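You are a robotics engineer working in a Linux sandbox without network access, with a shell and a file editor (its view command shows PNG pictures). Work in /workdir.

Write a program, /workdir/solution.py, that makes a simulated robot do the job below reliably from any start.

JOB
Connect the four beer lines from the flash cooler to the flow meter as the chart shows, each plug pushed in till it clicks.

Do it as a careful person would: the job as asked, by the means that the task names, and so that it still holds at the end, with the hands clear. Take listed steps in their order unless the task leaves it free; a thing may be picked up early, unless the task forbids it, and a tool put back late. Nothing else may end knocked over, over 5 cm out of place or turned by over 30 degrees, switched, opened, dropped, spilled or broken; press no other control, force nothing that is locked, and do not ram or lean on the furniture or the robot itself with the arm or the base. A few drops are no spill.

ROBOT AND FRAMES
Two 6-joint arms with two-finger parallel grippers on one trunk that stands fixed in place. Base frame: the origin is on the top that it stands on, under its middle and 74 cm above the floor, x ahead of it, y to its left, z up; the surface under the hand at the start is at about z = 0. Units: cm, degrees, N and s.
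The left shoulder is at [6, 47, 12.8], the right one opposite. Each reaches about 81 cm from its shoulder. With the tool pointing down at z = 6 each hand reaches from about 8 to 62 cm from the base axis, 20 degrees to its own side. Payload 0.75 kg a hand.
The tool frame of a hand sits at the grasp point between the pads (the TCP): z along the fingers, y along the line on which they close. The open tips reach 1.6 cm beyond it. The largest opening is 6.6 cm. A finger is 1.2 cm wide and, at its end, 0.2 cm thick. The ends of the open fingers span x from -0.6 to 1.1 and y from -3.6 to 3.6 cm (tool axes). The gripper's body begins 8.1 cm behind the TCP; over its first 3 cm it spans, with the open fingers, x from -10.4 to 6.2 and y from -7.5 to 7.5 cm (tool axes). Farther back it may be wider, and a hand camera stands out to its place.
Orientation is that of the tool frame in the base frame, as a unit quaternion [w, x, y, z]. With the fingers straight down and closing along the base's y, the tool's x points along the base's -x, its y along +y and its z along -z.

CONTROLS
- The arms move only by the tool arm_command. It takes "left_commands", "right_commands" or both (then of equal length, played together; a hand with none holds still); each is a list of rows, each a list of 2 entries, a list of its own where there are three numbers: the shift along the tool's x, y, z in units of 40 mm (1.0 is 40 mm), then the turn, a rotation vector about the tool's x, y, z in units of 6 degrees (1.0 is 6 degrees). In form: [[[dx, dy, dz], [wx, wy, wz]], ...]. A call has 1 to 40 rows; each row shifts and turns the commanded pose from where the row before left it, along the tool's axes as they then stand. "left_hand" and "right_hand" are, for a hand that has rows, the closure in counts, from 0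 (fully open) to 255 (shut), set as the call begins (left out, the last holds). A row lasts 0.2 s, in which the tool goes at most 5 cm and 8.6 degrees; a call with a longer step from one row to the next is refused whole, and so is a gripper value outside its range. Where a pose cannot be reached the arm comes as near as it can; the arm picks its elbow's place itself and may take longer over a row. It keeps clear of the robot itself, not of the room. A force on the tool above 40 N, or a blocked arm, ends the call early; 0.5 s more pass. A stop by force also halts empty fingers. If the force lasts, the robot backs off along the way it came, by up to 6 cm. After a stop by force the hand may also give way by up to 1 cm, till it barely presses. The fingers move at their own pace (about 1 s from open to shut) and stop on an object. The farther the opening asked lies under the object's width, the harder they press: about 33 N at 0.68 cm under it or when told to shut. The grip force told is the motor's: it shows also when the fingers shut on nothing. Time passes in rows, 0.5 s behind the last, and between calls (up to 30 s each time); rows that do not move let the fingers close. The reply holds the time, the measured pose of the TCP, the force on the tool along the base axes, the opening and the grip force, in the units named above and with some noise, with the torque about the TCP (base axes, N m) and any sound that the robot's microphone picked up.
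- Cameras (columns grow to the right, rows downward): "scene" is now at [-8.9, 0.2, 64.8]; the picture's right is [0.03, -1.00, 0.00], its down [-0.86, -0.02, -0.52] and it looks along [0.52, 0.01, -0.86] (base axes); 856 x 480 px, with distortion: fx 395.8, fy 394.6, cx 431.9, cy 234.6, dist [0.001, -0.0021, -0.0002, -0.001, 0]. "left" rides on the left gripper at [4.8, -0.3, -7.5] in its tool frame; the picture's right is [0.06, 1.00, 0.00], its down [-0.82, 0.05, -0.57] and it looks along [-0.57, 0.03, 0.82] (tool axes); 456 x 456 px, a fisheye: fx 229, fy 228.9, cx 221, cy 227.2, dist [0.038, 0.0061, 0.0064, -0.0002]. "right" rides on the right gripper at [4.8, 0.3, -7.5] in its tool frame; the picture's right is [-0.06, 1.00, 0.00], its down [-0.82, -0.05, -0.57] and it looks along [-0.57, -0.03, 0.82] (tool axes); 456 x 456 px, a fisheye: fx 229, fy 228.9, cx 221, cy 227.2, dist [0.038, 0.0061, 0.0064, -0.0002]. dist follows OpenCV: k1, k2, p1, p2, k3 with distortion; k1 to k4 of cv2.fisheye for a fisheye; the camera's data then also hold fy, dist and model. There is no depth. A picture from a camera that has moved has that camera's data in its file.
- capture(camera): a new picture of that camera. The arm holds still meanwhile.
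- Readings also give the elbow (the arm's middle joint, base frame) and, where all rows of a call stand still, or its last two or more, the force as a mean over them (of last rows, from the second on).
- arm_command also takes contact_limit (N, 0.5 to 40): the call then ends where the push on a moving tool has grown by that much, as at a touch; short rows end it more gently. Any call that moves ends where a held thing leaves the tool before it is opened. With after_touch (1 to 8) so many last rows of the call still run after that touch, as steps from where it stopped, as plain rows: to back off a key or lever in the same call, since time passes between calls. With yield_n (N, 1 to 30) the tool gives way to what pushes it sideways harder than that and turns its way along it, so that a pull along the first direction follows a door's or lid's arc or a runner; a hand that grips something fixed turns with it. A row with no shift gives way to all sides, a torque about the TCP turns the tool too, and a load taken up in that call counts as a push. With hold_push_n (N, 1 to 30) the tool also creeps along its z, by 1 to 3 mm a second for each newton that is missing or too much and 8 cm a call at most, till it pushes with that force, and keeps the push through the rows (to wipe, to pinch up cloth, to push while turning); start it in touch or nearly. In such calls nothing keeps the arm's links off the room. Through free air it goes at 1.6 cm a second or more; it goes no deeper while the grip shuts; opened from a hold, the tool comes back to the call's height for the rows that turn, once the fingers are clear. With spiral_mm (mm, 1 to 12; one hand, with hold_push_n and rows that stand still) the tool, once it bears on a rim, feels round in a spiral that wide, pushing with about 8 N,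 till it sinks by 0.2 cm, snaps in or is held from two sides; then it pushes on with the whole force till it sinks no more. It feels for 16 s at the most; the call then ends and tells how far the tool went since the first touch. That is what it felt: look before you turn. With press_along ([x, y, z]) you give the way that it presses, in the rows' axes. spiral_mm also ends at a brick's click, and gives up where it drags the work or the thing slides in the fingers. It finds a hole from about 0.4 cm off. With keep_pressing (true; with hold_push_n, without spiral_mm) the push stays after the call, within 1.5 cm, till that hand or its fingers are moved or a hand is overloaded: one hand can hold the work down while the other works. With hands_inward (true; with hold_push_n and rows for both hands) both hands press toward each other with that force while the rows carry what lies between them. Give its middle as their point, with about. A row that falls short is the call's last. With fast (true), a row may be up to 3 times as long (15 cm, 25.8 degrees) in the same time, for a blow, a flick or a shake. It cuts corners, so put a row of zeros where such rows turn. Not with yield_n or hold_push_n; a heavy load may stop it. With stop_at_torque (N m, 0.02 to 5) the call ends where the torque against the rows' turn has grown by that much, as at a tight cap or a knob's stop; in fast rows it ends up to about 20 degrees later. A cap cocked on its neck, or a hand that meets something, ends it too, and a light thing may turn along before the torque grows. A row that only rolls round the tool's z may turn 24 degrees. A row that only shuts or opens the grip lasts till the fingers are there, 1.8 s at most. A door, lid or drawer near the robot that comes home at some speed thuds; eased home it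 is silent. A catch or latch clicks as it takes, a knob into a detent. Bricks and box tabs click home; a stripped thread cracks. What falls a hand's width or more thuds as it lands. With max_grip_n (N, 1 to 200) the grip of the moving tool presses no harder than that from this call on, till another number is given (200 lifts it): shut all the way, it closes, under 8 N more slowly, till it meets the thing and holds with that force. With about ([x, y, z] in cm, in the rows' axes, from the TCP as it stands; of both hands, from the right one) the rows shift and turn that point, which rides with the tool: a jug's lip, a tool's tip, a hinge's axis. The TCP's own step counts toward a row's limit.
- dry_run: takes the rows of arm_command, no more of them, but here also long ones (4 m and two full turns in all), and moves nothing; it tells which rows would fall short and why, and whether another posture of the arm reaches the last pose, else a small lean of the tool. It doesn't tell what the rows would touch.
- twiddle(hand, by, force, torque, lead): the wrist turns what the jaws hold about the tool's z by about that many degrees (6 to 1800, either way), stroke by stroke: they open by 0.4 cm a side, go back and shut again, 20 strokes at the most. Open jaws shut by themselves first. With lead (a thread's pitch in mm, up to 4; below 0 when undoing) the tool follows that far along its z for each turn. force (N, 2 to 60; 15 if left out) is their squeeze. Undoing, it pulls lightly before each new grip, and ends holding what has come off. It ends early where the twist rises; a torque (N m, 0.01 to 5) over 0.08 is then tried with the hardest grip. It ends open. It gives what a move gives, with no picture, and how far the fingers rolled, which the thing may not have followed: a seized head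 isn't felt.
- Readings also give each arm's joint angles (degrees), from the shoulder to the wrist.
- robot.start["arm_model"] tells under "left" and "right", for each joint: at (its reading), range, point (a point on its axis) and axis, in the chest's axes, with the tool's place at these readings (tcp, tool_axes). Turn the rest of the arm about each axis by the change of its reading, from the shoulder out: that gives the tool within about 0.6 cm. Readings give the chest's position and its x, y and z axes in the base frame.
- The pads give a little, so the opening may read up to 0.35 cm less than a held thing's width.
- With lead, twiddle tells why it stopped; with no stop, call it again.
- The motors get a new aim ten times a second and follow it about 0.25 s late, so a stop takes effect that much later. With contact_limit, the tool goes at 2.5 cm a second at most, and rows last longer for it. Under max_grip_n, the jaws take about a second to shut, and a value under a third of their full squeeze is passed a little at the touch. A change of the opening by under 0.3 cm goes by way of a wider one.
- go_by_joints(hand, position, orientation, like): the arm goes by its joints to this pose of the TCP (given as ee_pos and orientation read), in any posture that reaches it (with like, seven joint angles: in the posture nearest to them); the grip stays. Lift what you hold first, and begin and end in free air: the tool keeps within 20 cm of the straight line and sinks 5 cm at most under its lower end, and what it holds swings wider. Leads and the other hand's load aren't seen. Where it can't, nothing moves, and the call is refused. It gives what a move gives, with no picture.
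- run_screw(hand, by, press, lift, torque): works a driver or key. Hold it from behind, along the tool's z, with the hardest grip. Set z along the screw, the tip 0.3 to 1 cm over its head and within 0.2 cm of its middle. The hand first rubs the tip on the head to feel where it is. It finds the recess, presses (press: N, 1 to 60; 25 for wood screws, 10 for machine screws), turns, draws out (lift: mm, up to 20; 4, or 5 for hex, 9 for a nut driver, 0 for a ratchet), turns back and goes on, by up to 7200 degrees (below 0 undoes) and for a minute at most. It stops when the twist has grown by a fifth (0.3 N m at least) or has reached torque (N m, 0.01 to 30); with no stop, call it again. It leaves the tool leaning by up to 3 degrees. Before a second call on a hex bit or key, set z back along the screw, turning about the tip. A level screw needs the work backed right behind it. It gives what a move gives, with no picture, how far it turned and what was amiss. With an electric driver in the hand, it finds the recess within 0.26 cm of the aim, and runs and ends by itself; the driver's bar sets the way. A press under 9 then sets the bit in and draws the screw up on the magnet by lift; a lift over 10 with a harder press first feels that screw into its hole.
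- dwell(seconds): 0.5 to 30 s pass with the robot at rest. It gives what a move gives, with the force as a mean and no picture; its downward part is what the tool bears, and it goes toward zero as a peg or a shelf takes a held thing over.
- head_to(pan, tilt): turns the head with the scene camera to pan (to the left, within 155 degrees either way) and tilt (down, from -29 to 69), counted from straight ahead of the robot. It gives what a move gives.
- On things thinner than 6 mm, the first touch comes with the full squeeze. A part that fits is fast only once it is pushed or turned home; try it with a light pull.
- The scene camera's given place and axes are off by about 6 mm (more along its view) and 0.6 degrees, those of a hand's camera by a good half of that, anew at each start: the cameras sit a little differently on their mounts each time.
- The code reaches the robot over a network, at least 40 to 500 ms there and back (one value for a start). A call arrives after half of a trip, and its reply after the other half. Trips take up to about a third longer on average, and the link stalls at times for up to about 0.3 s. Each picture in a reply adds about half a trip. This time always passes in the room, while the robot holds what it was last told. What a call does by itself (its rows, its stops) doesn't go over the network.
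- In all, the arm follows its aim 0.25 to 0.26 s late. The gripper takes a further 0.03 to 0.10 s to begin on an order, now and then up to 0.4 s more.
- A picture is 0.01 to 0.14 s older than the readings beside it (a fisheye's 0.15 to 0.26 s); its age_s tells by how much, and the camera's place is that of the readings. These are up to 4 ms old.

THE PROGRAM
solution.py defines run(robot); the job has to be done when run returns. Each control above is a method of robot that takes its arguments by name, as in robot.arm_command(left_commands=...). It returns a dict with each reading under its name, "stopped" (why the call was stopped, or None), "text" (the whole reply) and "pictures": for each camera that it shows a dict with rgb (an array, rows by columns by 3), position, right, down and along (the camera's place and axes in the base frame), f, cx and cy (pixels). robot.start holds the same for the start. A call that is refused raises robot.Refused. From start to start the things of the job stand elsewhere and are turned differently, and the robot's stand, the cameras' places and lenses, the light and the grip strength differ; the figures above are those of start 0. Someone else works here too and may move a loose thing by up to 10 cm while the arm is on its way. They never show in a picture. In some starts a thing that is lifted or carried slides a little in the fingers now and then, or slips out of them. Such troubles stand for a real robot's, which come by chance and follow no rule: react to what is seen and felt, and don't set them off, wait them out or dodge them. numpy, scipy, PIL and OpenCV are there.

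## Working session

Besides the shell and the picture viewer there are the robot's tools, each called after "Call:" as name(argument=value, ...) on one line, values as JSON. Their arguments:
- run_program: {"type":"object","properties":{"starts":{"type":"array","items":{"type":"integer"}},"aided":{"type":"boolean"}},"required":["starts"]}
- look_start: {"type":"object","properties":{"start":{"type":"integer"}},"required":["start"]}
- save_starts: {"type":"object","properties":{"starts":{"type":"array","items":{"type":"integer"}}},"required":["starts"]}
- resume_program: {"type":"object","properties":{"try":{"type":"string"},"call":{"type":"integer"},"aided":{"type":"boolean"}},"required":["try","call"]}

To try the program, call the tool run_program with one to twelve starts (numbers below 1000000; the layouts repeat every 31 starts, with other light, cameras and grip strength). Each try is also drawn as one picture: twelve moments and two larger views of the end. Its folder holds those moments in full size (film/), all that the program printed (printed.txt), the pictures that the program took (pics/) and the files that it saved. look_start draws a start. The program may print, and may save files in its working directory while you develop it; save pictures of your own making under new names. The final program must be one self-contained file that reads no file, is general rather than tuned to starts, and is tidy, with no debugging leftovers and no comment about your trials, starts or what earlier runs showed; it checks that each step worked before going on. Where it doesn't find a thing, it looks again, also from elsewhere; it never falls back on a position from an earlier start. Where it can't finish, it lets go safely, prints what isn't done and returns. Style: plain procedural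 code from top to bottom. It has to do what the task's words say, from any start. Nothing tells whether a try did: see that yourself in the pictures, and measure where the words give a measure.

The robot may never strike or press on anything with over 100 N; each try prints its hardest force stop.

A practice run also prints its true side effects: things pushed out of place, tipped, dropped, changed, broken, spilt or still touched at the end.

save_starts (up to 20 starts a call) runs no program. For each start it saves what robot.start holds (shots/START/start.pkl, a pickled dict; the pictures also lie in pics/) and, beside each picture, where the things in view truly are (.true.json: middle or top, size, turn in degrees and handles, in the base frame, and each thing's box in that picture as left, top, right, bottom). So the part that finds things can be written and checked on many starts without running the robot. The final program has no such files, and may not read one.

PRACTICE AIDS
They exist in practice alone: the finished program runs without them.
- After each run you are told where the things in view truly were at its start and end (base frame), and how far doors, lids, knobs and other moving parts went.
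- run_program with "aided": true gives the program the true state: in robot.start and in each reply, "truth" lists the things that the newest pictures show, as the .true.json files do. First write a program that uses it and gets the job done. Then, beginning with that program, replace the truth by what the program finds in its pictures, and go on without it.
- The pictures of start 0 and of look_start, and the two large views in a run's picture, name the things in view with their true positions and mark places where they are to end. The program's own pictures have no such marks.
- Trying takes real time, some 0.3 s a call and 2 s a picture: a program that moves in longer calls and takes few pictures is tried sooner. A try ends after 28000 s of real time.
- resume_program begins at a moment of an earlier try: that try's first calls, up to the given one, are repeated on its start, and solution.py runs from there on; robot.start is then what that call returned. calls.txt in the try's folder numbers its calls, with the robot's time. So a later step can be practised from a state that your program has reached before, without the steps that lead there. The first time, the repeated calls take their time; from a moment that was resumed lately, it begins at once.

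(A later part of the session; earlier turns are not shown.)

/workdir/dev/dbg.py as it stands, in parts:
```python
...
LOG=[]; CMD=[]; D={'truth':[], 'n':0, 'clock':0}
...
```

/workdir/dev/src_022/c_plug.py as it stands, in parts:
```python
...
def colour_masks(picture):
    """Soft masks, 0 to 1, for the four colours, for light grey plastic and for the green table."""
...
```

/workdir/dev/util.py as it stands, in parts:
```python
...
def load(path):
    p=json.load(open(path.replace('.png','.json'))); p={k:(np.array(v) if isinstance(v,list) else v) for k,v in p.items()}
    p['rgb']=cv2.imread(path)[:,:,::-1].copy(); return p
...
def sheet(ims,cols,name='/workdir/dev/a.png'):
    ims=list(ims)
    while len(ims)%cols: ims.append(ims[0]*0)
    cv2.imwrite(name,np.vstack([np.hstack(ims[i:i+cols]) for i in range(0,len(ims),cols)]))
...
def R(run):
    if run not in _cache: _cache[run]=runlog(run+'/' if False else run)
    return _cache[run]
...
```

```bash
cd /workdir; sed -n 230,480p src/i_job.py; cat dev/dbg.py dev/sum.py dev/util.py
```

```text
    plug = hold[0] + np.concatenate([circle(radius, 16) + [along, 0, 0] for along, radius in parts]) @ hold[1].T
    free = np.zeros(picture["rgb"].shape[:2], np.uint8)
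    cv2.fillPoly(free, [np.rint(project(picture, tcp + gap @ tool.T)).astype(np.int32)], 1)
    for points in (plug[:32], plug[16:]):
        cv2.fillPoly(free, [cv2.convexHull(np.rint(project(picture, tcp + points @ tool.T)).astype(np.int32))], 0)
    return free.astype(np.float32)


def tip_of(hold):
    return hold[0] + TIP * hold[1][:, 0]


def bring_tip(rig, hand, hold, place, tool):
    """Move the held plug's tip to a place near the sockets. Returns whether it got there, still held."""
    return bring(rig, hand, tip_of(hold), place, tool) and holding(rig, hand)


def levelled(job, hold, tool):
    """The tool's frame, pitched so that the held plug is near level; None if that would take too much."""
    pose, rise = pose_of(np.zeros(3), tool, 0), np.degrees(np.arcsin((tool @ hold[1])[2, 0]))
    wanted = pose[4] - rise + np.clip(rise, -6, 10)
    pose[4] = np.clip(wanted, min(PITCHES[job[1]]) - 4, 55)
    return tool_frame(pose) if abs(pose[4] - wanted) < 6 else None


def sight_socket(rig, hand, job, hold, near, touching):
    """The plug's hold and the middle of the job's socket near a place, each as the hand's camera sees it or None.

    While the plug's tip is touching the unit, that gives the socket's distance.
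    """
    picture, frame = look(rig, hand), row_of(rig, hand, job[1])[1]
    hold = held_plug(rig, hand, picture, job[0], hold)
    if hold is None:
        return None, None
    if touching:
        near = near + frame[:, 0] * ((tool_point(rig[hand], tip_of(hold)) - near) @ frame[:, 0])
    within, depth = (1.6, 0.02) if touching else (2.5, 1.0)
    return hold, fit_socket(picture, finger_gap(rig, hand, picture, hold), near, frame, within, depth)


def touch_face(rig, hand, hold, place, way, tool):
    """Set the held plug's tip lightly against a unit at a place. Returns whether the hand got there."""
    arm = rig[hand]
    if not all(bring_tip(rig, hand, hold, place - back * way, tool) for back in (2.2, 1.2)):
        return False
    for _ in range(3):
        touch(rig, hand, 3.0 * way)
        touched = arm["pose"]
        press(rig, hand, touched, tip_of(hold), way, 4)
        if (arm["pose"][:3] - touched[:3]) @ way < 0.3:
            break
    return True


def back_off(rig, hand, way):
    relax(rig, hand)
    move(rig, hand, shifted(rig[hand]["pose"], -1.2 * way), 1.0)


def slide_in(rig, hand, hold, goal, way, tool):
    """Feed the held plug's tip to a place on a unit's face and push lightly. Returns whether its stem went in."""
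    arm, tip, stray = rig[hand], tip_of(hold), np.zeros(3)
    for back in (1.9, 1.3, 0.8, 0.35):
        if not bring_tip(rig, hand, hold, goal - back * way + stray, tool):
            return False
        stray = 0.35 * (back < 1) * np.cross(way, np.cross(tool_point(arm, tip) - goal, way))
    line, depth = pose_of(goal + stray - tool @ tip, tool, 0), -0.1
    for force in (0, 3, 6, 9, 12):
        stuck = force > 3 and depth < 0.3
        press(rig, hand, shifted(line, min(depth + 0.4, FIRST_STOP) * way), tip, way, force - stuck, shakes=8 * stuck)
        depth = (tool_point(arm, tip) - goal) @ way
        if depth > FIRST_STOP - 0.25 or force > 3 and depth < 0.45 or not holding(rig, hand):
            break
    return depth > 0.7 and holding(rig, hand)


def enter_socket(rig, hand, job, hold):
    """Find a job's socket past the held plug and slide the plug's stem into it. Returns the last hold, or None."""
    frame, socket, tool = row_of(rig, hand, job[1])[1], socket_of(rig, hand, job), tool_frame(rig[hand]["pose"])
    way, up = frame[:, 0], frame[:, 2]
    for aside in (0, 1.3, -1.3):
        if not bring_tip(rig, hand, hold, socket + frame @ [-4.5, aside, -1.3], tool):
            return None
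        hold, seen = sight_socket(rig, hand, job, hold, socket, False)
        if hold is None or seen is not None:
            break
    if seen is None:
        return None
    for places in BORE_SEARCH:
        socket, tool = socket if seen is None else seen, levelled(job, hold, tool)
        if tool is None or not touch_face(rig, hand, hold, socket - 0.9 * up, way, tool):
            return None
        hold, seen = sight_socket(rig, hand, job, hold, socket, True)
        back_off(rig, hand, way)
        if hold is None:
            return None
        for aside, above in places if seen is not None else ():
            if slide_in(rig, hand, hold, seen + frame @ [0, aside, above + SAG], way, tool):
                return hold
            back_off(rig, hand, way)
    return None


def push_till_click(rig, hand, pose, point, way, forces):
    """Push ever harder on a plug that the hand meets at a pose, until there is a click. Returns whether there was one."""
    arm, home = rig[hand], shifted(pose, 0.45 * way)
    for force in forces:
        missed = (arm["pose"][:3] - home[:3]) @ way > 1.5
        if rig["clicked"] or missed or np.linalg.norm(arm["force"]) > 33 or not press(rig, hand, home, point, way, force):
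            break
    relax(rig, hand)
    return rig["clicked"]


def push_home(rig, hand, job, hold):
    """Push a plug whose stem is in its socket till it clicks; if need be, from behind its body. Returns whether it did."""
    arm, way, corner = rig[hand], row_of(rig, hand, job[1])[1][:, 0], np.array([-0.6, 0, FINGER_END])
    tool, rear = tool_frame(arm["pose"]), tool_point(arm, tip_of(hold)) - (TIP + BODY_HALF) * way
    if push_till_click(rig, hand, arm["pose"], hold[0], way, (16, 21, 25)):
        return True
    for _ in range(2):
        set_opening(rig, hand, 2.3)
        for back in (2.2, 1.6, 1.1):
            bring(rig, hand, corner, rear - back * way, tool)
        set_opening(rig, hand, 1.05)
        bring(rig, hand, corner, rear - 0.6 * way, tool)
        if push_till_click(rig, hand, pose_of(rear - tool @ corner, tool, 0), corner, way, (4, 12, 20, 25, 29, 32)):
            return True
    set_opening(rig, hand, 0)
    return False


# ---------------------------------------------------------------- the job

def carry_out(rig, job, plan):
    """Take a plug or its hose, and plug it in or lay it elsewhere as the plan says. Returns whether that went well.

    A plug that does not click is drawn out again and laid on the table.
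    """
    hand, radius = plan["hand"], HOSE_RADIUS if plan["kind"] == "pull" else BODY_RADIUS
    hold = pick_up(rig, plan, job[0])
    if hold is None:
        let_go(rig, hand)
        return False
    poses = [raised(rig[hand]["pose"], 7)] + plan["across"][1:]
    carried = all(follow(rig, hand, [pose]) and holding(rig, hand, radius) for pose in poses)
    if carried and plan["kind"] == "plug in":
        rig["clicked"] = False
        hold = enter_socket(rig, hand, job, hold)
        if hold is not None and push_home(rig, hand, job, hold):
            rig["plugged"].add(job)
            let_go(rig, hand)
            return True
    if rig[hand]["width"] > 0.3:
        lay_down(rig, hand)
    return carried and plan["kind"] != "plug in"


def covered_plugs(rig, job, plugs):
    """How many loose plugs of other lines would come to lie under the hose from a job's socket."""
    socket, angles = socket_in_scene(rig, job), np.linspace(0, np.pi / 2, 10)[:, None]
    middle = (socket + socket_in_scene(rig, other_end(job))) / 2
    arch = middle + np.cos(angles) * (socket - middle) + np.sin(angles) * [-18, 0, 0]
    return sum(np.linalg.norm((arch - centre)[:, :2], axis=1).min() < 5
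               for other, (_, centre, _) in plugs.items() if other[0] != job[0])


def next_step(rig, plugs, unseen_too):
    """The job to work on next and its plan, or None.

    Plugs go first that cover no others and that lie near the units. A plug that fails is moved, then pulled.
    """
    def urgency(job):
        score, centre, _ = plugs[job]
        return rig["tries"][job] // 4, score < SURE, covered_plugs(rig, job, plugs), -centre[0]

    planners = [plan_plugging, plan_moving, plan_pulling]
    for job in sorted(plugs, key=urgency):
        first, poor = (0, 0, 1, 2)[rig["setbacks"][job] % 4], None
        for planner in planners[first:] + planners[:first]:
            plan = planner(rig, job, *plugs[job][1:])
            if plan and plan["score"] > POOR_PLAN:
                return job, plan
            poor = poor or plan
        if poor:
            return job, poor
    for job in sorted(JOBS, key=rig["tries"].get):
        plan = unseen_too and job not in rig["plugged"] and plan_pulling(rig, job, None, None)
        if plan:
            return job, plan
    return None


def prepare(rig):
    """Park the hands, set their cameras and find the sockets. Returns whether both units were found."""
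    for hand in HANDS:
        first = calibrate(rig, hand)
        move(rig, hand, PARK[hand], 4.0, FULL_OPENING)
        rig[hand]["parked"] = rig[hand]["joints"]
        rig[hand]["camera"] = max(first, calibrate(rig, hand), key=lambda fit: fit[1])[0]
    for view in VIEWS:
        look_over_table(rig, view)
        rig["rows"] = rows_in_scene(rig["scene"])
        if rig["rows"]:
            break
    else:
        return False
    for hand, names in (("left", ("cooler", "meter")), ("right", ("meter",))):
        for name in names:
            survey(rig, hand, name)
        park(rig, hand)
    return True


def connect_lines(rig):
    """Work step by step, with a new look before each, till all plugs are in or nothing more can be done."""
    idle = 0
    for _ in range(MOST_STEPS):
        look_over_table(rig, VIEWS[idle % len(VIEWS)])
        if not idle:
            rig["plugged"] = {job for job in rig["plugged"] if still_plugged(rig, job)}
        if len(rig["plugged"]) == len(JOBS) or idle == 2 * len(VIEWS):
            return
        plugs = {job: plug for colour in CHART for job, plug in loose_plugs(rig, colour).items()}
        step = next_step(rig, plugs, idle >= len(VIEWS))
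        idle = 0 if step else idle + 1
        if step:
            job, plan = step
            rig["tries"][job] += 1
            if carry_out(rig, job, plan):
                rig["setbacks"][job] = 0
            else:
                rig["setbacks"][job] += 1
                rig["failures"].append((job, plan["hand"], plan["down"][-1]))
            if not park(rig, plan["hand"]):
                print(f"The {plan['hand']} hand is held back and cannot go on.")
                return


def run(robot):
    rig = make_rig(robot)
    if prepare(rig):
        connect_lines(rig)
    for colour, name in JOBS:
        if (colour, name) not in rig["plugged"]:
            print(f"Not done: the {colour} line is not plugged into the {name}.")

# ======== debug helpers (never in the final file)
import pickle, traceback
np.set_printoptions(precision=2,suppress=True,linewidth=200)
LOG=[]; CMD=[]; D={'truth':[], 'n':0, 'clock':0}
def extra(r): return [l[:60] for l in r['text'].split('\n') if not l.startswith(('clock','left_','right_','chest','head ','left j','right j','stops so'))]
def things(r):
    T=r.get('truth') or []; return T['things'] if isinstance(T,dict) else T
def tplugs(T,col):
    P=[np.array(t['centre']) for t in T if t['name']==col+' line plug']
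    E=[np.array(t['corners']) for t in T if t['name']==col+' beer line' and 'corners' in t]
    out=[]
    for c in P:
        a=np.zeros(3)
        if E:
            e=E[0][np.argmin(np.linalg.norm(E[0]-c,axis=1))]; a=(c-e)/np.linalg.norm(c-e)
        out.append((c,a))
    return sorted(out,key=lambda t:-t[0][1])
class Spy:
    def __init__(s,robot): s.r=robot; s.start=robot.start; s.Refused=robot.Refused
    def __getattr__(s,name):
        def call(**k):
            r=getattr(s.r,name)(**k); D['n']+=1; D['clock']=r.get('clock',D['clock'])
            if name=='capture':
                D['truth']=things(r); p=dict(r['pictures'][k['camera']]); p['rgb']=cv2.imencode('.png',p['rgb'])[1]
                rig=D.get('rig'); a=rig.get(k['camera']) if rig and k['camera']!='scene' else None
                LOG.append(('pic',D['n'],k['camera'],p,None if a is None else {x:a[x] for x in ('pose','width','camera')},D['truth']))
            e=[l for l in extra(r) if l!='taken' and 'force on the tool changed' not in l and not l.startswith('stopped in row')] if name!='head_to' else []
            if r.get('stopped') and 'as much as was asked' not in r['stopped']: e.append(r['stopped'][:150])
            if e: say('!!',name,e)
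            return r
        return call
OUT=open('log.txt','w')
def say(*a): print('%4d %4d'%(D['n'],D['clock']),*a,file=OUT,flush=True)
def short(v):
    if isinstance(v,(float,np.floating)): return '%.2f'%v
    if isinstance(v,np.ndarray): return 'ypr'+str(Rotation.from_matrix(v).as_euler('ZYX',degrees=True).round(1)) if v.shape==(3,3) else str(v)
    if isinstance(v,(tuple,list)): return '('+', '.join(short(x) for x in v)+')'
    if isinstance(v,dict): return '{'+', '.join(k+': '+short(x) for k,x in v.items() if k not in ('down','across'))+'}'
    return str(v)
def watch(name,note=None):
    f=globals()[name]
    def g(*a,**k):
        r=f(*a,**k); t=note(a,r) if note else short(r)
        if t is not None: say(name,t)
        if name not in('make_rig','command','loose_plugs'): LOG.append((name,D['n'],[x for x in a if not isinstance(x,(dict,Spy)) and not (isinstance(x,np.ndarray) and x.size>50)],r))
        return r
    globals()[name]=g
def near_truth(col,c):
    P=tplugs(D['truth'],col)
    if not P: return ''
    c,a=min(P,key=lambda p:np.linalg.norm(p[0]-c)); return ' true %s %s'%(c,a)
def _rig(a,r): D['rig']=r
def _cmd(a,r):
    arm=a[0][a[1]]; CMD.append(dict(n=D['n'],hand=a[1],aim=a[2][-1],pose=arm['pose'],joints=arm['joints'],F=arm['force'],w=arm['width'],stopped=not r,rows=len(a[2])))
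def _held(a,r):
    if r is None: return 'None'
    p=a[0][a[1]]['pose']; F=turn('ZX',[p[3],p[5]]); T=tool_frame(p)
    q=max(l[3][2] for l in LOG[-5:] if l[0]=='fit_plug')
    return 'q %.2f offset %s in-hand %s w %.2f tip %s'%(q,F.T@T@r[0],short(F.T@T@r[1]),a[0][a[1]]['width'],p[:3]+T@tip_of(r))
watch('make_rig',_rig); watch('command',_cmd)
for n in ('camera_offset','rows_in_scene','fit_row','fit_socket','push_home','carry_out'): watch(n)
watch('enter_socket',lambda a,r: 'ok' if r else 'None')
watch('aim_grasp'); watch('hose_on_table'); watch('plug_on_table'); watch('levelled',lambda a,r: 'None' if r is None else '%.1f -> %.1f'%(pose_of(UP,a[2],0)[4],pose_of(UP,r,0)[4]))
watch('loose_plugs',lambda a,r: ' '.join('%s %s %.2f %s %d'%(*j,*v) for j,v in r.items()) or None)
watch('pick_up',lambda a,r: 'ok' if r else 'FAILED w %.2f'%a[0][a[1]['hand']]['width'])
watch('held_plug',_held)
watch('fit_plug',lambda a,r: short(r) if a[4][1]>.3 else None)
watch('move',lambda a,r: None if r else 'FAILED %s at %s F %s'%(a[2],a[0][a[1]]['pose'],a[0][a[1]]['force']))
watch('press',lambda a,r: 'f %.0f off %s F %s w %.2f'%(a[5],tool_point(a[0][a[1]],a[3])-(a[2][:3]+tool_frame(a[2])@a[3]),a[0][a[1]]['force'],a[0][a[1]]['width'])+' tcp %s'%a[0][a[1]]['pose'])
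watch('bring_tip',lambda a,r: 'off %s'%(tool_point(a[0][a[1]],tip_of(a[2]))-a[3]))
watch('slide_in',lambda a,r: '%s off %s'%(r,tool_point(a[0][a[1]],tip_of(a[2]))-a[3]))
watch('touch',lambda a,r: '%s at %s'%(r,a[0][a[1]]['pose']))
watch('push_till_click'); watch('still_plugged',lambda a,r: None if r else 'OUT %s %s'%a[1]); watch('unhook',lambda a,r: 'to %s'%a[0][a[1]]['pose']); watch('swing_to_parking'); watch('park',lambda a,r: None if r else 'FAILED')
watch('next_step',lambda a,r: '========== '+(short(r)+' grasp %s to %s'%(r[1]['down'][-1],r[1]['across'][-1]) if r else 'None'))
_run=run
def run(robot):
    try: _run(Spy(robot))
    except Exception: traceback.print_exc(file=__import__('sys').stdout)
    rig=D['rig']; pickle.dump((LOG,CMD,{k:v for k,v in rig.items() if k not in ('robot','scene','masks')}),open('log.pkl','wb'))
    print('DONE',len(rig['plugged']),'of 8 after',D['n'],'calls')
import sys,glob,re
for d in sorted(glob.glob('/workdir/runs/%s*/log.txt'%sys.argv[1]),key=lambda d:int(re.findall(r'start(\d+)',d)[0])):
    print('##',d.split('/')[-2]); cur=''
    for l in open(d):
        w=l.split(); n,t,k=w[:3]; rest=' '.join(w[3:])
        if k=='next_step':
            if cur: print(cur)
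            m=re.search(r'\(\((\w+), (\w+)\), \{kind: (?=(\w+))[\w ]+, hand: (\w).*centre: \[(.*?)\].*score: (\S+)\}.*grasp \[(.*?)\]',rest)
            if m:
                c=[float(x) for x in m[5].split()]; g=[float(x) for x in m[7].split()]
                cur='%s %s %s%s %s (%.0f,%.0f) %.0f/%.0f/%.0f'%(n,m[1][:3],m[2][0],m[4].upper(),'' if m[3]=='plug' else m[3].upper(),c[0],c[1],*g[3:])
            else: cur=n+' '+rest[10:60]
        elif k=='pick_up' and 'FAIL' in rest: cur+=' pick'+rest
        elif k=='slide_in': cur+=' in' if 'True' in rest else ' miss'
        elif k=='press' and w[4]=='5': cur+=' shake'
        elif k=='held_plug' and 'None' in rest: cur+=' nofit@'+n
        elif k=='aim_grasp' and 'None' in rest: cur+=' noaim'
        elif k=='move': cur+=' moveFAIL@'+n
        elif k=='enter_socket' and 'None' in rest: cur+=' enterFAIL'
        elif k=='push_till_click': cur+=' click' if 'True' in rest else ' noclick'
        elif k=='carry_out' and 'False' in rest: cur+=' FAILED'
        elif k=='!!' and 'snap' not in rest:
            e=re.sub(r"'hardest press[^']*',? ?",'',rest.split(' ',1)[1])
            if len(e)>3: cur+=' @'+n+re.sub(r'stopped in row \d+ \(\w+ hand\): ','',e)[2:34]
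        elif k in('unhook','swing_to_parking','park','still_plugged'): cur+=' '+k.upper()+'@'+n
        elif k=='note': cur+=' <'+rest+'>'
    print(cur)
import glob, json, pickle, sys, time, cv2, numpy as np
np.set_printoptions(precision=2,suppress=True,linewidth=160)
exec(''.join(open(f).read() for f in sorted(glob.glob('/workdir/src/*.py'))))
def load(path):
    p=json.load(open(path.replace('.png','.json'))); p={k:(np.array(v) if isinstance(v,list) else v) for k,v in p.items()}
    p['rgb']=cv2.imread(path)[:,:,::-1].copy(); return p
def pic(run,n,cam): return load(glob.glob(f'/workdir/runs/{run}*/pics/{n:03d}_{cam}.png')[0])
def draw_plug(p,c,F,w=70,k=5,gamma=0.7,flip=True):
    m=project(p,c).astype(int); o=m-w//2
    im=cv2.getRectSubPix(p['rgb'][:,:,::-1].copy(),(w,w),(float(o[0]+(w-1)/2),float(o[1]+(w-1)/2)))
    im=cv2.resize((255*(im/255.)**gamma).astype(np.uint8),None,fx=k,fy=k,interpolation=cv2.INTER_CUBIC)
    a=np.radians(np.arange(8)*45+22.5)
    for u0,u1,r in ((-BODY_HALF,BODY_HALF,BODY_RADIUS),(TIP,TIP,STEM_RADIUS)):
        for u in (u0,u1):
            q=(project(p,c+np.c_[a*0+u,np.cos(a)*r/.924,np.sin(a)*r/.924]@F.T)-o+.5)*k-.5
            for x in q: cv2.circle(im,tuple(np.round(x).astype(int)),2,(255,0,255),-1)
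    return im[::-1,::-1].copy() if flip else im
def sheet(ims,cols,name='/workdir/dev/a.png'):
    ims=list(ims)
    while len(ims)%cols: ims.append(ims[0]*0)
    cv2.imwrite(name,np.vstack([np.hstack(ims[i:i+cols]) for i in range(0,len(ims),cols)]))
def runlog(run):
    LOG,CMD,rig=pickle.load(open(sorted(glob.glob(f'/workdir/runs/{run}*/log.pkl'),key=len)[0],'rb'))
    P={}
    for l in LOG:
        if l[0]=='pic':
            p=dict(l[3]); p['rgb']=cv2.imdecode(p['rgb'],1); p['truth']=l[5]; p['cam']=l[2]
            if l[4]: p.update(l[4]); p['position']=p['position']+tool_frame(p['pose'])@p['camera']
            P[l[1]]=p
    return LOG,CMD,rig,P
def crop(p,c,w=110,k=3,gamma=0.7,marks=(),text=''):
    m=project(p,c).astype(int); o=m-w//2
    im=cv2.getRectSubPix(p['rgb'][:,:,::-1].copy(),(w,w),(float(o[0]+(w-1)/2),float(o[1]+(w-1)/2)))
    im=cv2.resize((255*(im/255.)**gamma).astype(np.uint8),None,fx=k,fy=k,interpolation=cv2.INTER_CUBIC)
    for pts,col in marks:
        for x in (project(p,pts)-o+.5)*k-.5: cv2.circle(im,tuple(np.round(x).astype(int)),1,col,-1)
    if p['model']=='fisheye': im=im[::-1,::-1].copy()
    cv2.putText(im,text,(3,15),0,.5,(0,255,255),1); return im
def plugpts(c,F):
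    a=np.radians(np.arange(8)*45+22.5)
    return np.concatenate([c+np.c_[a*0+u,np.cos(a)*r/.924,np.sin(a)*r/.924]@F.T for u,r in ((-BODY_HALF,.8),(BODY_HALF,.8),(TIP,.37))])
def ringpts(s): return np.concatenate([s+circle(RING_RADIUS,16),s+circle(BORE_RADIUS,8)])

_cache={}
def R(run):
    if run not in _cache: _cache[run]=runlog(run+'/' if False else run)
    return _cache[run]
def show(items,cols=5,w=130,k=2.4,gamma=0.7):
    ims=[]
    for run,n in items:
        LOG,CMD,rig,P=R(run); p=P[n]
        fits=[l for l in LOG if l[0]=='fit_plug' and l[1]==n]; socks=[l for l in LOG if l[0]=='fit_socket' and l[1]==n and l[3] is not None]
        marks=[(plugpts(*l[3][:2]),(255,0,255)) for l in fits]+[(ringpts(l[3]),(0,255,0)) for l in socks]
        c=fits[-1][3][0] if fits else None
        if c is None:
            l=[l for l in LOG if l[0]=='fit_plug' and l[1]<n][-1]; c=l[3][0]
        ims.append(crop(p,c,w,k,gamma,marks,'%s %d'%(run[-7:],n)))
    sheet(ims,cols)
def fits():
    S=pickle.load(open('/workdir/dev/fits.pkl','rb'))
    return S
def pic_of(s):
    p=dict(s['p']); p['rgb']=cv2.imdecode(p['png'],1); return p
```

```bash
cd /workdir; python3 dev/sum.py 022_start82; python3 dev/sum.py 022_start72; cat dev/scenes.py dev/full.py dev/t18.py dev/t19.py
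```

```text
## 022_start82
25 yel mL  (41,-13) -80/45/20 in click
68 whi cL  (40,49) 90/45/-20 in click
111 blu cL  (32,50) 90/45/0 in click
153 blu mR  (36,-9) -90/22/10 shake in noclick click
206 whi mR  (43,-8) -30/45/20 in click
249 red cL  (26,51) 80/45/20 pickFAILED w 1.52 FAILED
269 red cL  (25,51) 80/45/20 pickFAILED w 1.53 FAILED
289 red cL MOVE (25,50) 80/5/10
315 red cL  (30,52) 70/45/0 in click
358 red mL  (17,-8) -90/22/-10 in click
401  None
404  None
407  None
410 yel cL MOVE (33,10) -10/25/0 noaim pickFAILED w 2.60 FAILED
421  None
424  None
427  None
430  None
433 yel cL PULL (33,10) -10/5/0 pickFAILED w 0.07 FAILED
452  None
455  None
458  None
461  None
464 yel cL PULL (32,11) -30/5/0 pickFAILED w 0.01 FAILED
486  None
489  None
492  None
495  None
498 yel cL PULL (33,10) -10/5/0 pickFAILED w 0.01 FAILED
517  None
520  None
523  None
526  None
529 yel cL PULL (34,10) -20/25/0 pickFAILED w 0.05 FAILED
548  None
551  None
554  None
557  None
560 yel cL PULL (34,10) -20/25/0 pickFAILED w 0.06 FAILED
582  None
585  None
588  None
591  None
594 yel cL PULL (34,9) -20/5/0 pickFAILED w 0.01 FAILED
615  None
618  None
621  None
624  None
## 022_start72
25 yel mR MOVE (48,-24) -80/5/20
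51 whi cL MOVE (47,40) -90/25/10
77 whi mL PULL (44,4) -70/5/0
103 yel cL MOVE (47,32) 90/5/-30
129 yel cL  (39,38) 70/45/0 in click
180 yel mR  (37,-19) -80/22/0 in click
222 whi cL  (36,29) 30/45/0 in click
265 blu cL  (36,46) 80/45/0 in click
308 red cL  (25,29) 80/45/0 in click
352 red mL  (16,-10) -100/22/-10 in click
395 blu mR  (34,-10) -70/22/0 shake in click
438 whi mR PULL (36,-2) -10/25/0 pickFAILED w 0.10 FAILED
459 whi mL PULL (36,-3) -10/45/0 pickFAILED w 0.03 FAILED
481 whi mL PULL (36,-3) -10/25/0 pickFAILED w 0.06 FAILED
503 whi mR PULL (36,-3) 0/25/0 pickFAILED w 0.09 FAILED
522 whi mR PULL (36,-2) 0/45/0 pickFAILED w 0.14 FAILED
541 whi mL PULL (36,-3) 0/45/0 pickFAILED w 0.09 FAILED
562 whi mR PULL (36,-3) 0/5/0 pickFAILED w 0.11 FAILED
584 whi mL PULL (30,1) -50/5/0 pickFAILED w 0.22 FAILED
603 whi mR PULL (42,-2) 0/25/0 moveFAIL@618 @619the force on the tool passed its moveFAIL@619 FAILED
628 whi mR  (41,-4) 10/33/0 noaim pickFAILED w 2.56 FAILED
637 whi mL MOVE (41,-4) 10/45/-10 noaim pickFAILED w 2.57 FAILED
646 whi mL PULL (27,-2) -40/25/0
672 whi mR  (39,-10) -20/33/0 in click
exec(open('dev/util.py').read())
# scenes.py run:n ...   crops of the head camera's pictures (n = call number, or nearest later scene picture)
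ims=[]
for a in sys.argv[1:]:
    run,n=a.split(':'); LOG,CMD,rig,P=R(run); ks=[k for k,p in P.items() if p['cam']=='scene']
    k=next((k for k in ks if k>=int(n)),ks[-1]); p=P[k]
    im=p['rgb'][20:480,130:760,::-1].copy(); im=(255*(im/255.)**0.8).astype(np.uint8)
    im=cv2.resize(im,None,fx=1.2,fy=1.2,interpolation=cv2.INTER_CUBIC); cv2.putText(im,'%s %d'%(run,k),(3,15),0,.6,(0,255,255),2); ims.append(im)
sheet(ims,2)
exec(open('dev/util.py').read())
# full.py run:n ...  whole hand pictures
ims=[]
for a in sys.argv[1:]:
    run,n=a.split(':'); LOG,CMD,rig,P=R(run); p=P[int(n)]
    im=p['rgb'][:,:,::-1].copy()
    for l in LOG:
        if l[0]=='fit_plug' and l[1]==int(n):
            for x in project(p,plugpts(*l[3][:2])): cv2.circle(im,tuple(np.round(x).astype(int)),0,(255,0,255),-1)
    im=(255*(im[::-1,::-1]/255.)**0.75).astype(np.uint8).copy()[40:400,48:408]; im=cv2.resize(im,None,fx=1.4,fy=1.4,interpolation=cv2.INTER_CUBIC)
    cv2.putText(im,a,(3,15),0,.6,(0,255,255),2); ims.append(im)
sheet(ims,3)
exec(open('dev/util.py').read())
ims=[]
for a in sys.argv[1:]:
    run,n=a.split(':'); LOG,CMD,rig,P=R(run); ks=[k for k,p in P.items() if p['cam']=='scene']
    k=next((k for k in ks if k>=int(n)),ks[-1]); p=P[k]; m=colour_masks(p)
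    im=p['rgb'][:,:,::-1].copy(); t=time.time()
    for col,c in zip(CHART,((0,0,160),(0,0,0),(0,120,160),(255,255,0))):
        for s,x,y in find_hose(p,m,col,np.array([25,18.]),50):
            d=turn('z',y)[:,1]*1.5; q=project(p,np.array([x-d,x+d])).round().astype(int); cv2.line(im,tuple(q[0]),tuple(q[1]),c,1)
        for s,x,y in [f for f in find_plugs(p,m,col,np.array([25,18.]),50) if f[0]>.3]:
            q=project(p,x).round().astype(int); cv2.putText(im,'%s%d'%(col[0],s*100),(q[0]-8,q[1]-5),0,.35,(255,0,255),1)
    print(time.time()-t)
    im=im[20:480,130:760]; im=cv2.resize(im,None,fx=1.2,fy=1.2,interpolation=cv2.INTER_CUBIC); cv2.putText(im,'%s %d'%(run,k),(3,15),0,.6,(0,255,255),2); ims.append(im)
sheet(ims,2)
exec(open('dev/util.py').read())
# plan on logged head pictures: run:n[:plugged jobs as e.g. ym,yc]
for a in sys.argv[1:]:
    run,n,*pl=a.split(':'); LOG,CMD,old,P=R(run); ks=[k for k,p in P.items() if p['cam']=='scene']
    k=next((k for k in ks if k>=int(n)),ks[-1]); p=P[k]
    rig=dict(old); rig.update(scene=p,masks=colour_masks(p),misses=[],failures=[],tries=dict.fromkeys(JOBS,0),setbacks=dict.fromkeys(JOBS,0))
    rig['plugged']={j for j in JOBS if pl and j[0][0]+j[1][0] in pl[0].split(',')}
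    t=time.time(); plugs={job: plug for colour in CHART for job, plug in loose_plugs(rig, colour).items()}
    print('##',a,rig['rows']['meter'],'%.1fs'%(time.time()-t))
    for j,v in plugs.items():
        out=''
        for f in (plan_plugging,plan_moving,plan_pulling):
            t=time.time(); q=f(rig,j,*v[1:])
            out+=' | -' if not q else ' | %s %s %s>%s %.0f'%(q['kind'],q['hand'][0],q['down'][-1][[0,1,3,4,5]].round(),q['across'][-1][:2].round(),q['score'])
            out+=' %.0fs'%(time.time()-t)
        print(j[0][0]+j[1][0],'%.2f'%v[0],v[1][:2].round(),v[2],'cov',covered_plugs(rig,j,plugs),out.replace('. ',' ').replace('  ',' '))
    s=next_step(rig,plugs,False); print('next',s and (s[0],s[1]['kind']))
```

```bash
cd /workdir; python3 dev/t18.py 022_start82:20 022_start82:433 022_start72:20 022_start72:438
```

```text
2.5289218425750732
2.7750353813171387
2.6095335483551025
1.8257012367248535
```

View /workdir/dev/a.png

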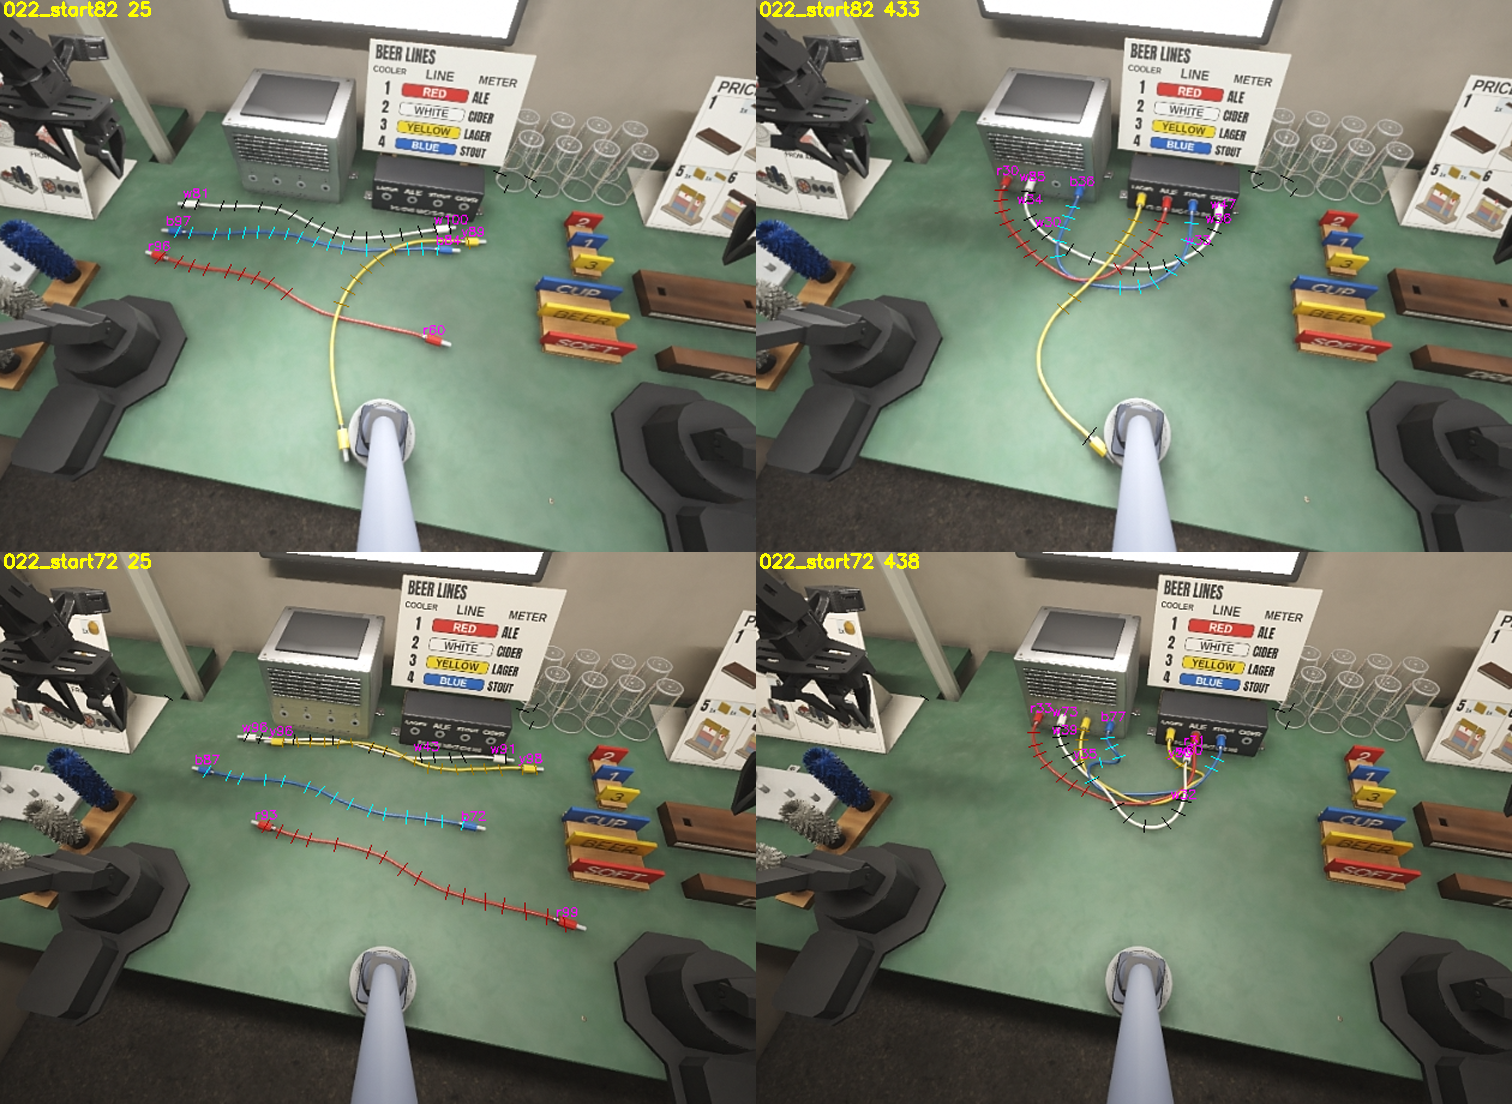

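```bash
cd /workdir; cat > dev/t23.py <<'E'
exec(open('dev/util.py').read())
ims=[]
for a in sys.argv[1:]:
    run,n,col=a.split(':'); LOG,CMD,rig,P=R(run); ks=[k for k,p in P.items() if p['cam']=='scene']
    k=next((k for k in ks if k>=int(n)),ks[-1]); p=P[k]; m=colour_masks(p)
    sl=np.s_[120:480,300:560]
    ims.append(cv2.resize(p['rgb'][:,:,::-1][sl],None,fx=2,fy=2,interpolation=cv2.INTER_CUBIC))
    for key in (col,'table'):
        ims.append(cv2.resize(np.dstack([m[key][sl]*255]*3).astype(np.uint8),None,fx=2,fy=2,interpolation=cv2.INTER_NEAREST))
    for y in range(250,400,20):
        row=p['rgb'][y,340:440].astype(int); i=np.argmax(row[:,0]-row[:,2]); print(y,row[i-2:i+3].tolist(),row[i+8])
sheet(ims,3)
E
python3 dev/t23.py 022_start82:433:yellow; grep -n "" runs/022_start72/log.txt | awk -F: '$2+0>=438 && $2+0<=460' | cut -c1-220
```

```text
250 [[252, 241, 158], [255, 239, 147], [226, 188, 105], [169, 122, 60], [144, 92, 54]] [190 116 105]
270 [[251, 251, 179], [255, 255, 176], [234, 228, 148], [171, 169, 101], [129, 135, 84]] [135 161 137]
290 [[227, 233, 174], [255, 255, 187], [251, 248, 171], [193, 195, 128], [157, 170, 121]] [164 194 168]
310 [[195, 207, 153], [255, 255, 193], [255, 255, 192], [201, 207, 148], [156, 173, 131]] [168 199 173]
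330 [[168, 194, 158], [182, 196, 147], [234, 238, 181], [255, 255, 205], [255, 255, 214]] [170 201 173]
350 [[143, 151, 106], [181, 180, 121], [249, 245, 182], [255, 255, 206], [255, 255, 219]] [176 207 180]
370 [[152, 157, 114], [172, 171, 113], [216, 210, 147], [255, 255, 197], [255, 255, 215]] [174 202 173]
390 [[189, 181, 104], [216, 200, 90], [218, 200, 79], [236, 221, 112], [255, 252, 169]] [255 255 195]
382: 438 1266 loose_plugs white meter 0.58 [48.52 -4.08  0.8 ] 0
383: 438 1266 next_step ========== ((white, meter), {kind: pull, hand: right, centre: [35.82 -2.24  0.38], yaw: -10.00, score: 13.75}) grasp [ 35.28  -2.15   1.58 -10.    25.     0.  ] to [ 29.86  -0.52   4.58 -10.    25
384: 441 1306 hose_on_table ([35.63 -3.34  0.38], -10.00)
385: 443 1309 hose_on_table ([35.21 -3.12  0.38], -10.00)
386: 445 1310 hose_on_table ([34.75 -3.06  0.38], -20.00)
387: 445 1310 aim_grasp ([34.75 -3.06  0.38], [ 34.24  -2.87   1.58 -20.    25.     0.  ])
388: 448 1317 touch True at [ 34.27  -2.82   1.84 -19.75  25.5    0.34]
389: 451 1322 touch True at [ 34.25  -2.74   1.81 -19.93  25.34   0.59]
390: 453 1325 pick_up FAILED w 0.10
391: 455 1329 carry_out False
392: 459 1355 loose_plugs white meter 0.64 [48.82 -4.08  0.8 ] 0
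393: 459 1355 next_step ========== ((white, meter), {kind: pull, hand: left, centre: [36.42 -2.78  0.38], yaw: -10.00, score: 12.75}) grasp [ 35.53  -2.62   1.58 -10.    45.     0.  ] to [ 30.29  -0.76   4.58 -10.    45.
```

View /workdir/dev/a.png

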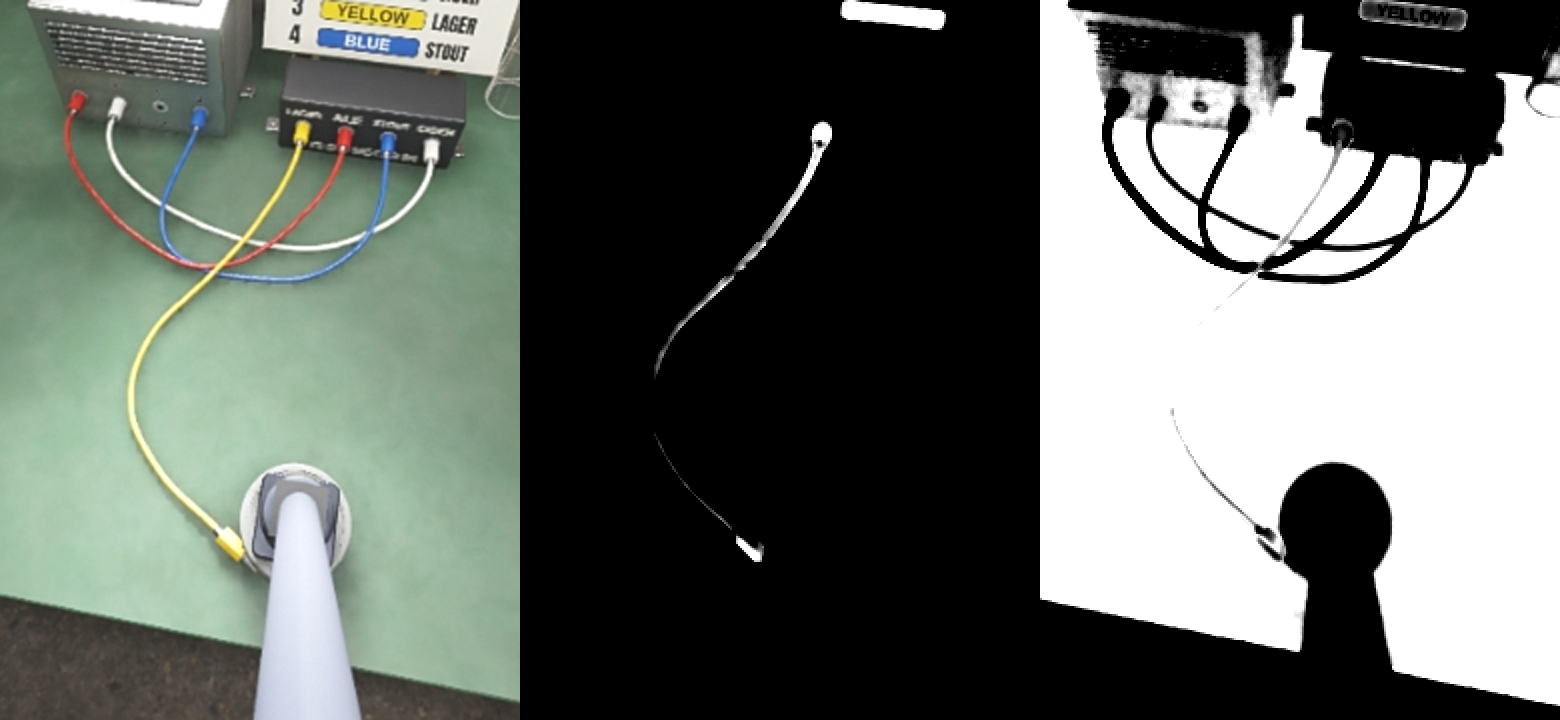

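```bash
cd /workdir; cat > dev/t24.py <<'E'
exec(open('dev/util.py').read())
import os,re
for d in sorted(glob.glob('runs/0[12]*/log.pkl')):
    run=d.split('/')[1]
    if run<'017': continue
    try: LOG,CMD,rig=pickle.load(open(d,'rb'))
    except Exception as e: continue
    kind=None
    for l in LOG:
        if l[0]=='next_step' and l[3]: kind=l[3][1]['kind']; job=l[3][0]
        if l[0]=='pick_up' and kind=='pull':
            c=[c for c in CMD if c['n']<=l[1]][-1]; after=[c['w'] for c in CMD if l[1]<c['n']<=l[1]+5]
            print(run,l[1],job[0],'ok' if l[3] else 'no',c['hand'][0],c['pose'].round(1),'w',c['w'],after)
E
python3 dev/t24.py; python3 dev/full.py 022_start72:441 022_start72:443 022_start72:445 022_start82:436 022_start82:438 022_start82:440
```

```text
Traceback (most recent call last):
  File "/workdir/dev/t24.py", line 10, in <module>
    if l[0]=='next_step' and l[3]: kind=l[3][1]['kind']; job=l[3][0]
                                        ~~~~~~~^^^^^^^^
KeyError: 'kind'
Traceback (most recent call last):
  File "/workdir/dev/full.py", line 5, in <module>
    run,n=a.split(':'); LOG,CMD,rig,P=R(run); p=P[int(n)]
                                                ~^^^^^^^^
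KeyError: 440
```

View /workdir/dev/a.png

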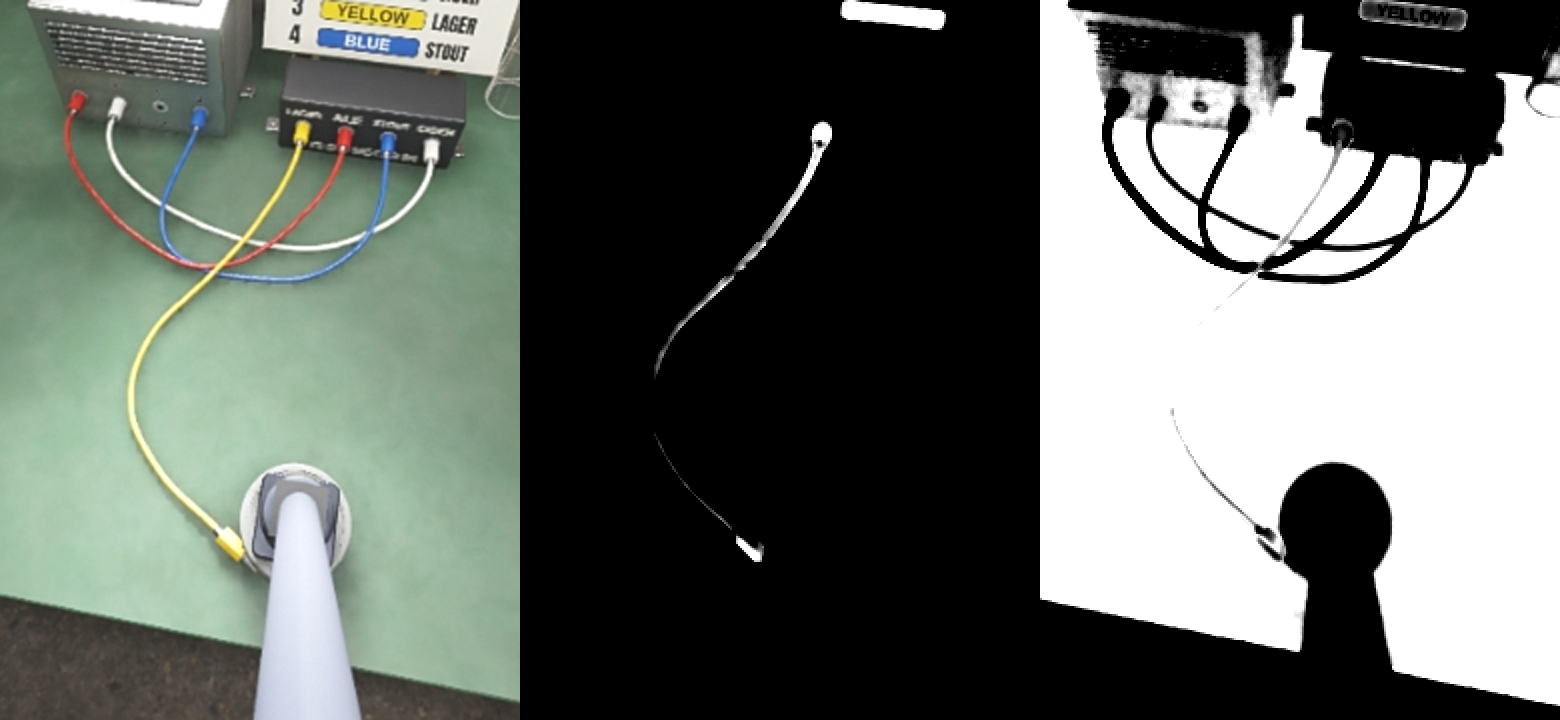

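```bash
cd /workdir; sed -i "s/l\[3\]\[1\]\['kind'\]/l[3][1].get('kind')/" dev/t24.py; python3 dev/t24.py; grep hose_on runs/022_start82/log.txt | head -12; python3 dev/full.py 022_start72:441 022_start72:443 022_start72:445 022_start82:436 022_start82:438 022_start82:467
```

```text
019_start51 479 yellow ok l [10.1 19.4  1.8 20.  25.   0.3] w 0.45 [0.45, 0.45, 0.45, 0.45, 0.45]
019_start51 551 yellow ok l [ 23.9  28.2   1.7 -29.2   4.2   0.2] w 0.42 [0.42, 0.42, 0.42, 0.42, 0.44]
019_start59 477 yellow ok l [29.8 32.3  1.7  0.3  4.4  0.6] w 0.42 [0.42, 0.42, 0.38, 0.43, 0.43]
021_start28 38 yellow ok l [40.2 18.7  2.5 80.2 45.6 -4.4] w 0.4 [0.4, 0.4, 0.39, 0.39, 0.39]
022_start59 38 yellow ok l [ 40.4  18.    2.5  80.   45.  -10.2] w 0.43 [0.43, 0.43, 0.43, 0.47, 0.47]
022_start62 209 white no l [ 31.4  24.9   2.4 -79.8   5.2   0. ] w 0.01 [2.99, 2.99, 2.99, 2.99, 2.99]
022_start64 371 blue ok l [ 18.2  35.6   1.5 110.   45.   -0.3] w 0.43 [0.43, 0.43, 0.43, 0.43, 0.43]
022_start72 90 white ok l [ 43.5   3.7   1.5 -60.1   4.6   0.1] w 0.38 [0.38, 0.38, 0.38, 0.38, 0.38]
022_start72 453 white no r [ 34.2  -2.8   1.8 -19.8  25.4   0.3] w 0.1 [2.97, 2.98, 2.98, 2.98, 2.98]
022_start72 475 white no l [ 35.8  -3.9   1.4 -10.6  45.1  -0.3] w 0.03 [2.96, 2.96, 2.96, 2.96, 2.96]
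022_start72 497 white no l [ 34.   -3.1   1.4 -19.7  25.   -0.1] w 0.06 [2.96, 2.96, 2.96, 2.96, 2.96]
022_start72 516 white no r [35.1 -3.   1.9 -9.9 25.3  0.9] w 0.09 [3.0, 3.0, 3.0, 3.0, 3.0]
022_start72 535 white no r [35.  -2.5  1.8  0.4 45.6  0.3] w 0.14 [3.01, 3.02, 3.02, 3.02, 3.02]
022_start72 556 white no l [35.7 -3.3  1.4 -9.8 45.5 -0.2] w 0.09 [2.99, 2.99, 2.99, 2.99, 2.99]
022_start72 578 white no r [ 34.3  -3.4   1.5 -20.2   5.2   0. ] w 0.11 [3.02, 3.02, 3.02, 3.02, 3.02]
022_start72 597 white no l [ 29.5  -0.2   1.4 -49.5   4.8   0.1] w 0.22 [2.99, 2.99, 2.99, 2.99, 2.99]
022_start72 616 white ok r [41.2 -3.   2.   0.2 25.   0.2] w 0.47 [0.46, 0.46, 0.7, 0.66, 0.67]
022_start72 659 white ok l [ 26.3  -1.8   1.4 -29.5  24.7   0.2] w 0.43 [0.43, 0.42, 0.42, 0.42, 0.42]
022_start82 446 yellow no l [ 32.6   8.9   1.7 -29.6   5.   -0.1] w 0.07 [3.07, 3.07, 3.07, 3.07, 3.07]
022_start82 480 yellow no l [ 32.8   8.9   1.7 -19.9   4.9  -0.1] w 0.01 [3.04, 3.04, 3.04, 3.04, 3.04]
022_start82 511 yellow no l [ 33.    9.1   1.7 -19.5   4.3   0.3] w 0.01 [3.04, 3.04, 3.04, 3.04, 3.04]
022_start82 542 yellow no l [ 33.2   9.1   1.8 -19.8  25.    0. ] w 0.05 [3.05, 3.05, 3.05, 3.05, 3.05]
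022_start82 576 yellow no l [ 33.2   8.6   1.8 -20.2  25.    0.1] w 0.06 [2.94, 2.94, 2.94, 2.94, 2.94]
022_start82 609 yellow no l [ 34.1   8.1   1.7 -20.4   5.    0.1] w 0.01 [3.01, 3.01, 3.01, 3.01, 3.01]
022_start88 367 red ok l [ 22.3  25.7   1.8 -89.9   5.   -0. ] w 0.41 [0.4, 0.4, 0.4, 0.4, 0.4]
 436 1124 hose_on_table ([32.71  8.81  0.38], -20.00)
 438 1127 hose_on_table ([32.68  8.76  0.38], -30.00)
 467 1201 hose_on_table ([31.61  9.31  0.38], -30.00)
 469 1204 hose_on_table ([32.27  9.16  0.38], -20.00)
 471 1205 hose_on_table ([32.93  9.    0.38], -20.00)
 501 1277 hose_on_table ([32.87  8.94  0.38], -20.00)
 503 1280 hose_on_table ([33.23  8.79  0.38], -20.00)
 532 1353 hose_on_table ([33.44  8.57  0.38], -20.00)
 534 1355 hose_on_table ([33.56  8.89  0.38], -20.00)
 563 1430 hose_on_table ([33.73  8.71  0.38], -10.00)
 565 1433 hose_on_table ([33.9   9.19  0.38], -20.00)
 567 1435 hose_on_table ([33.69  8.59  0.38], -20.00)
```

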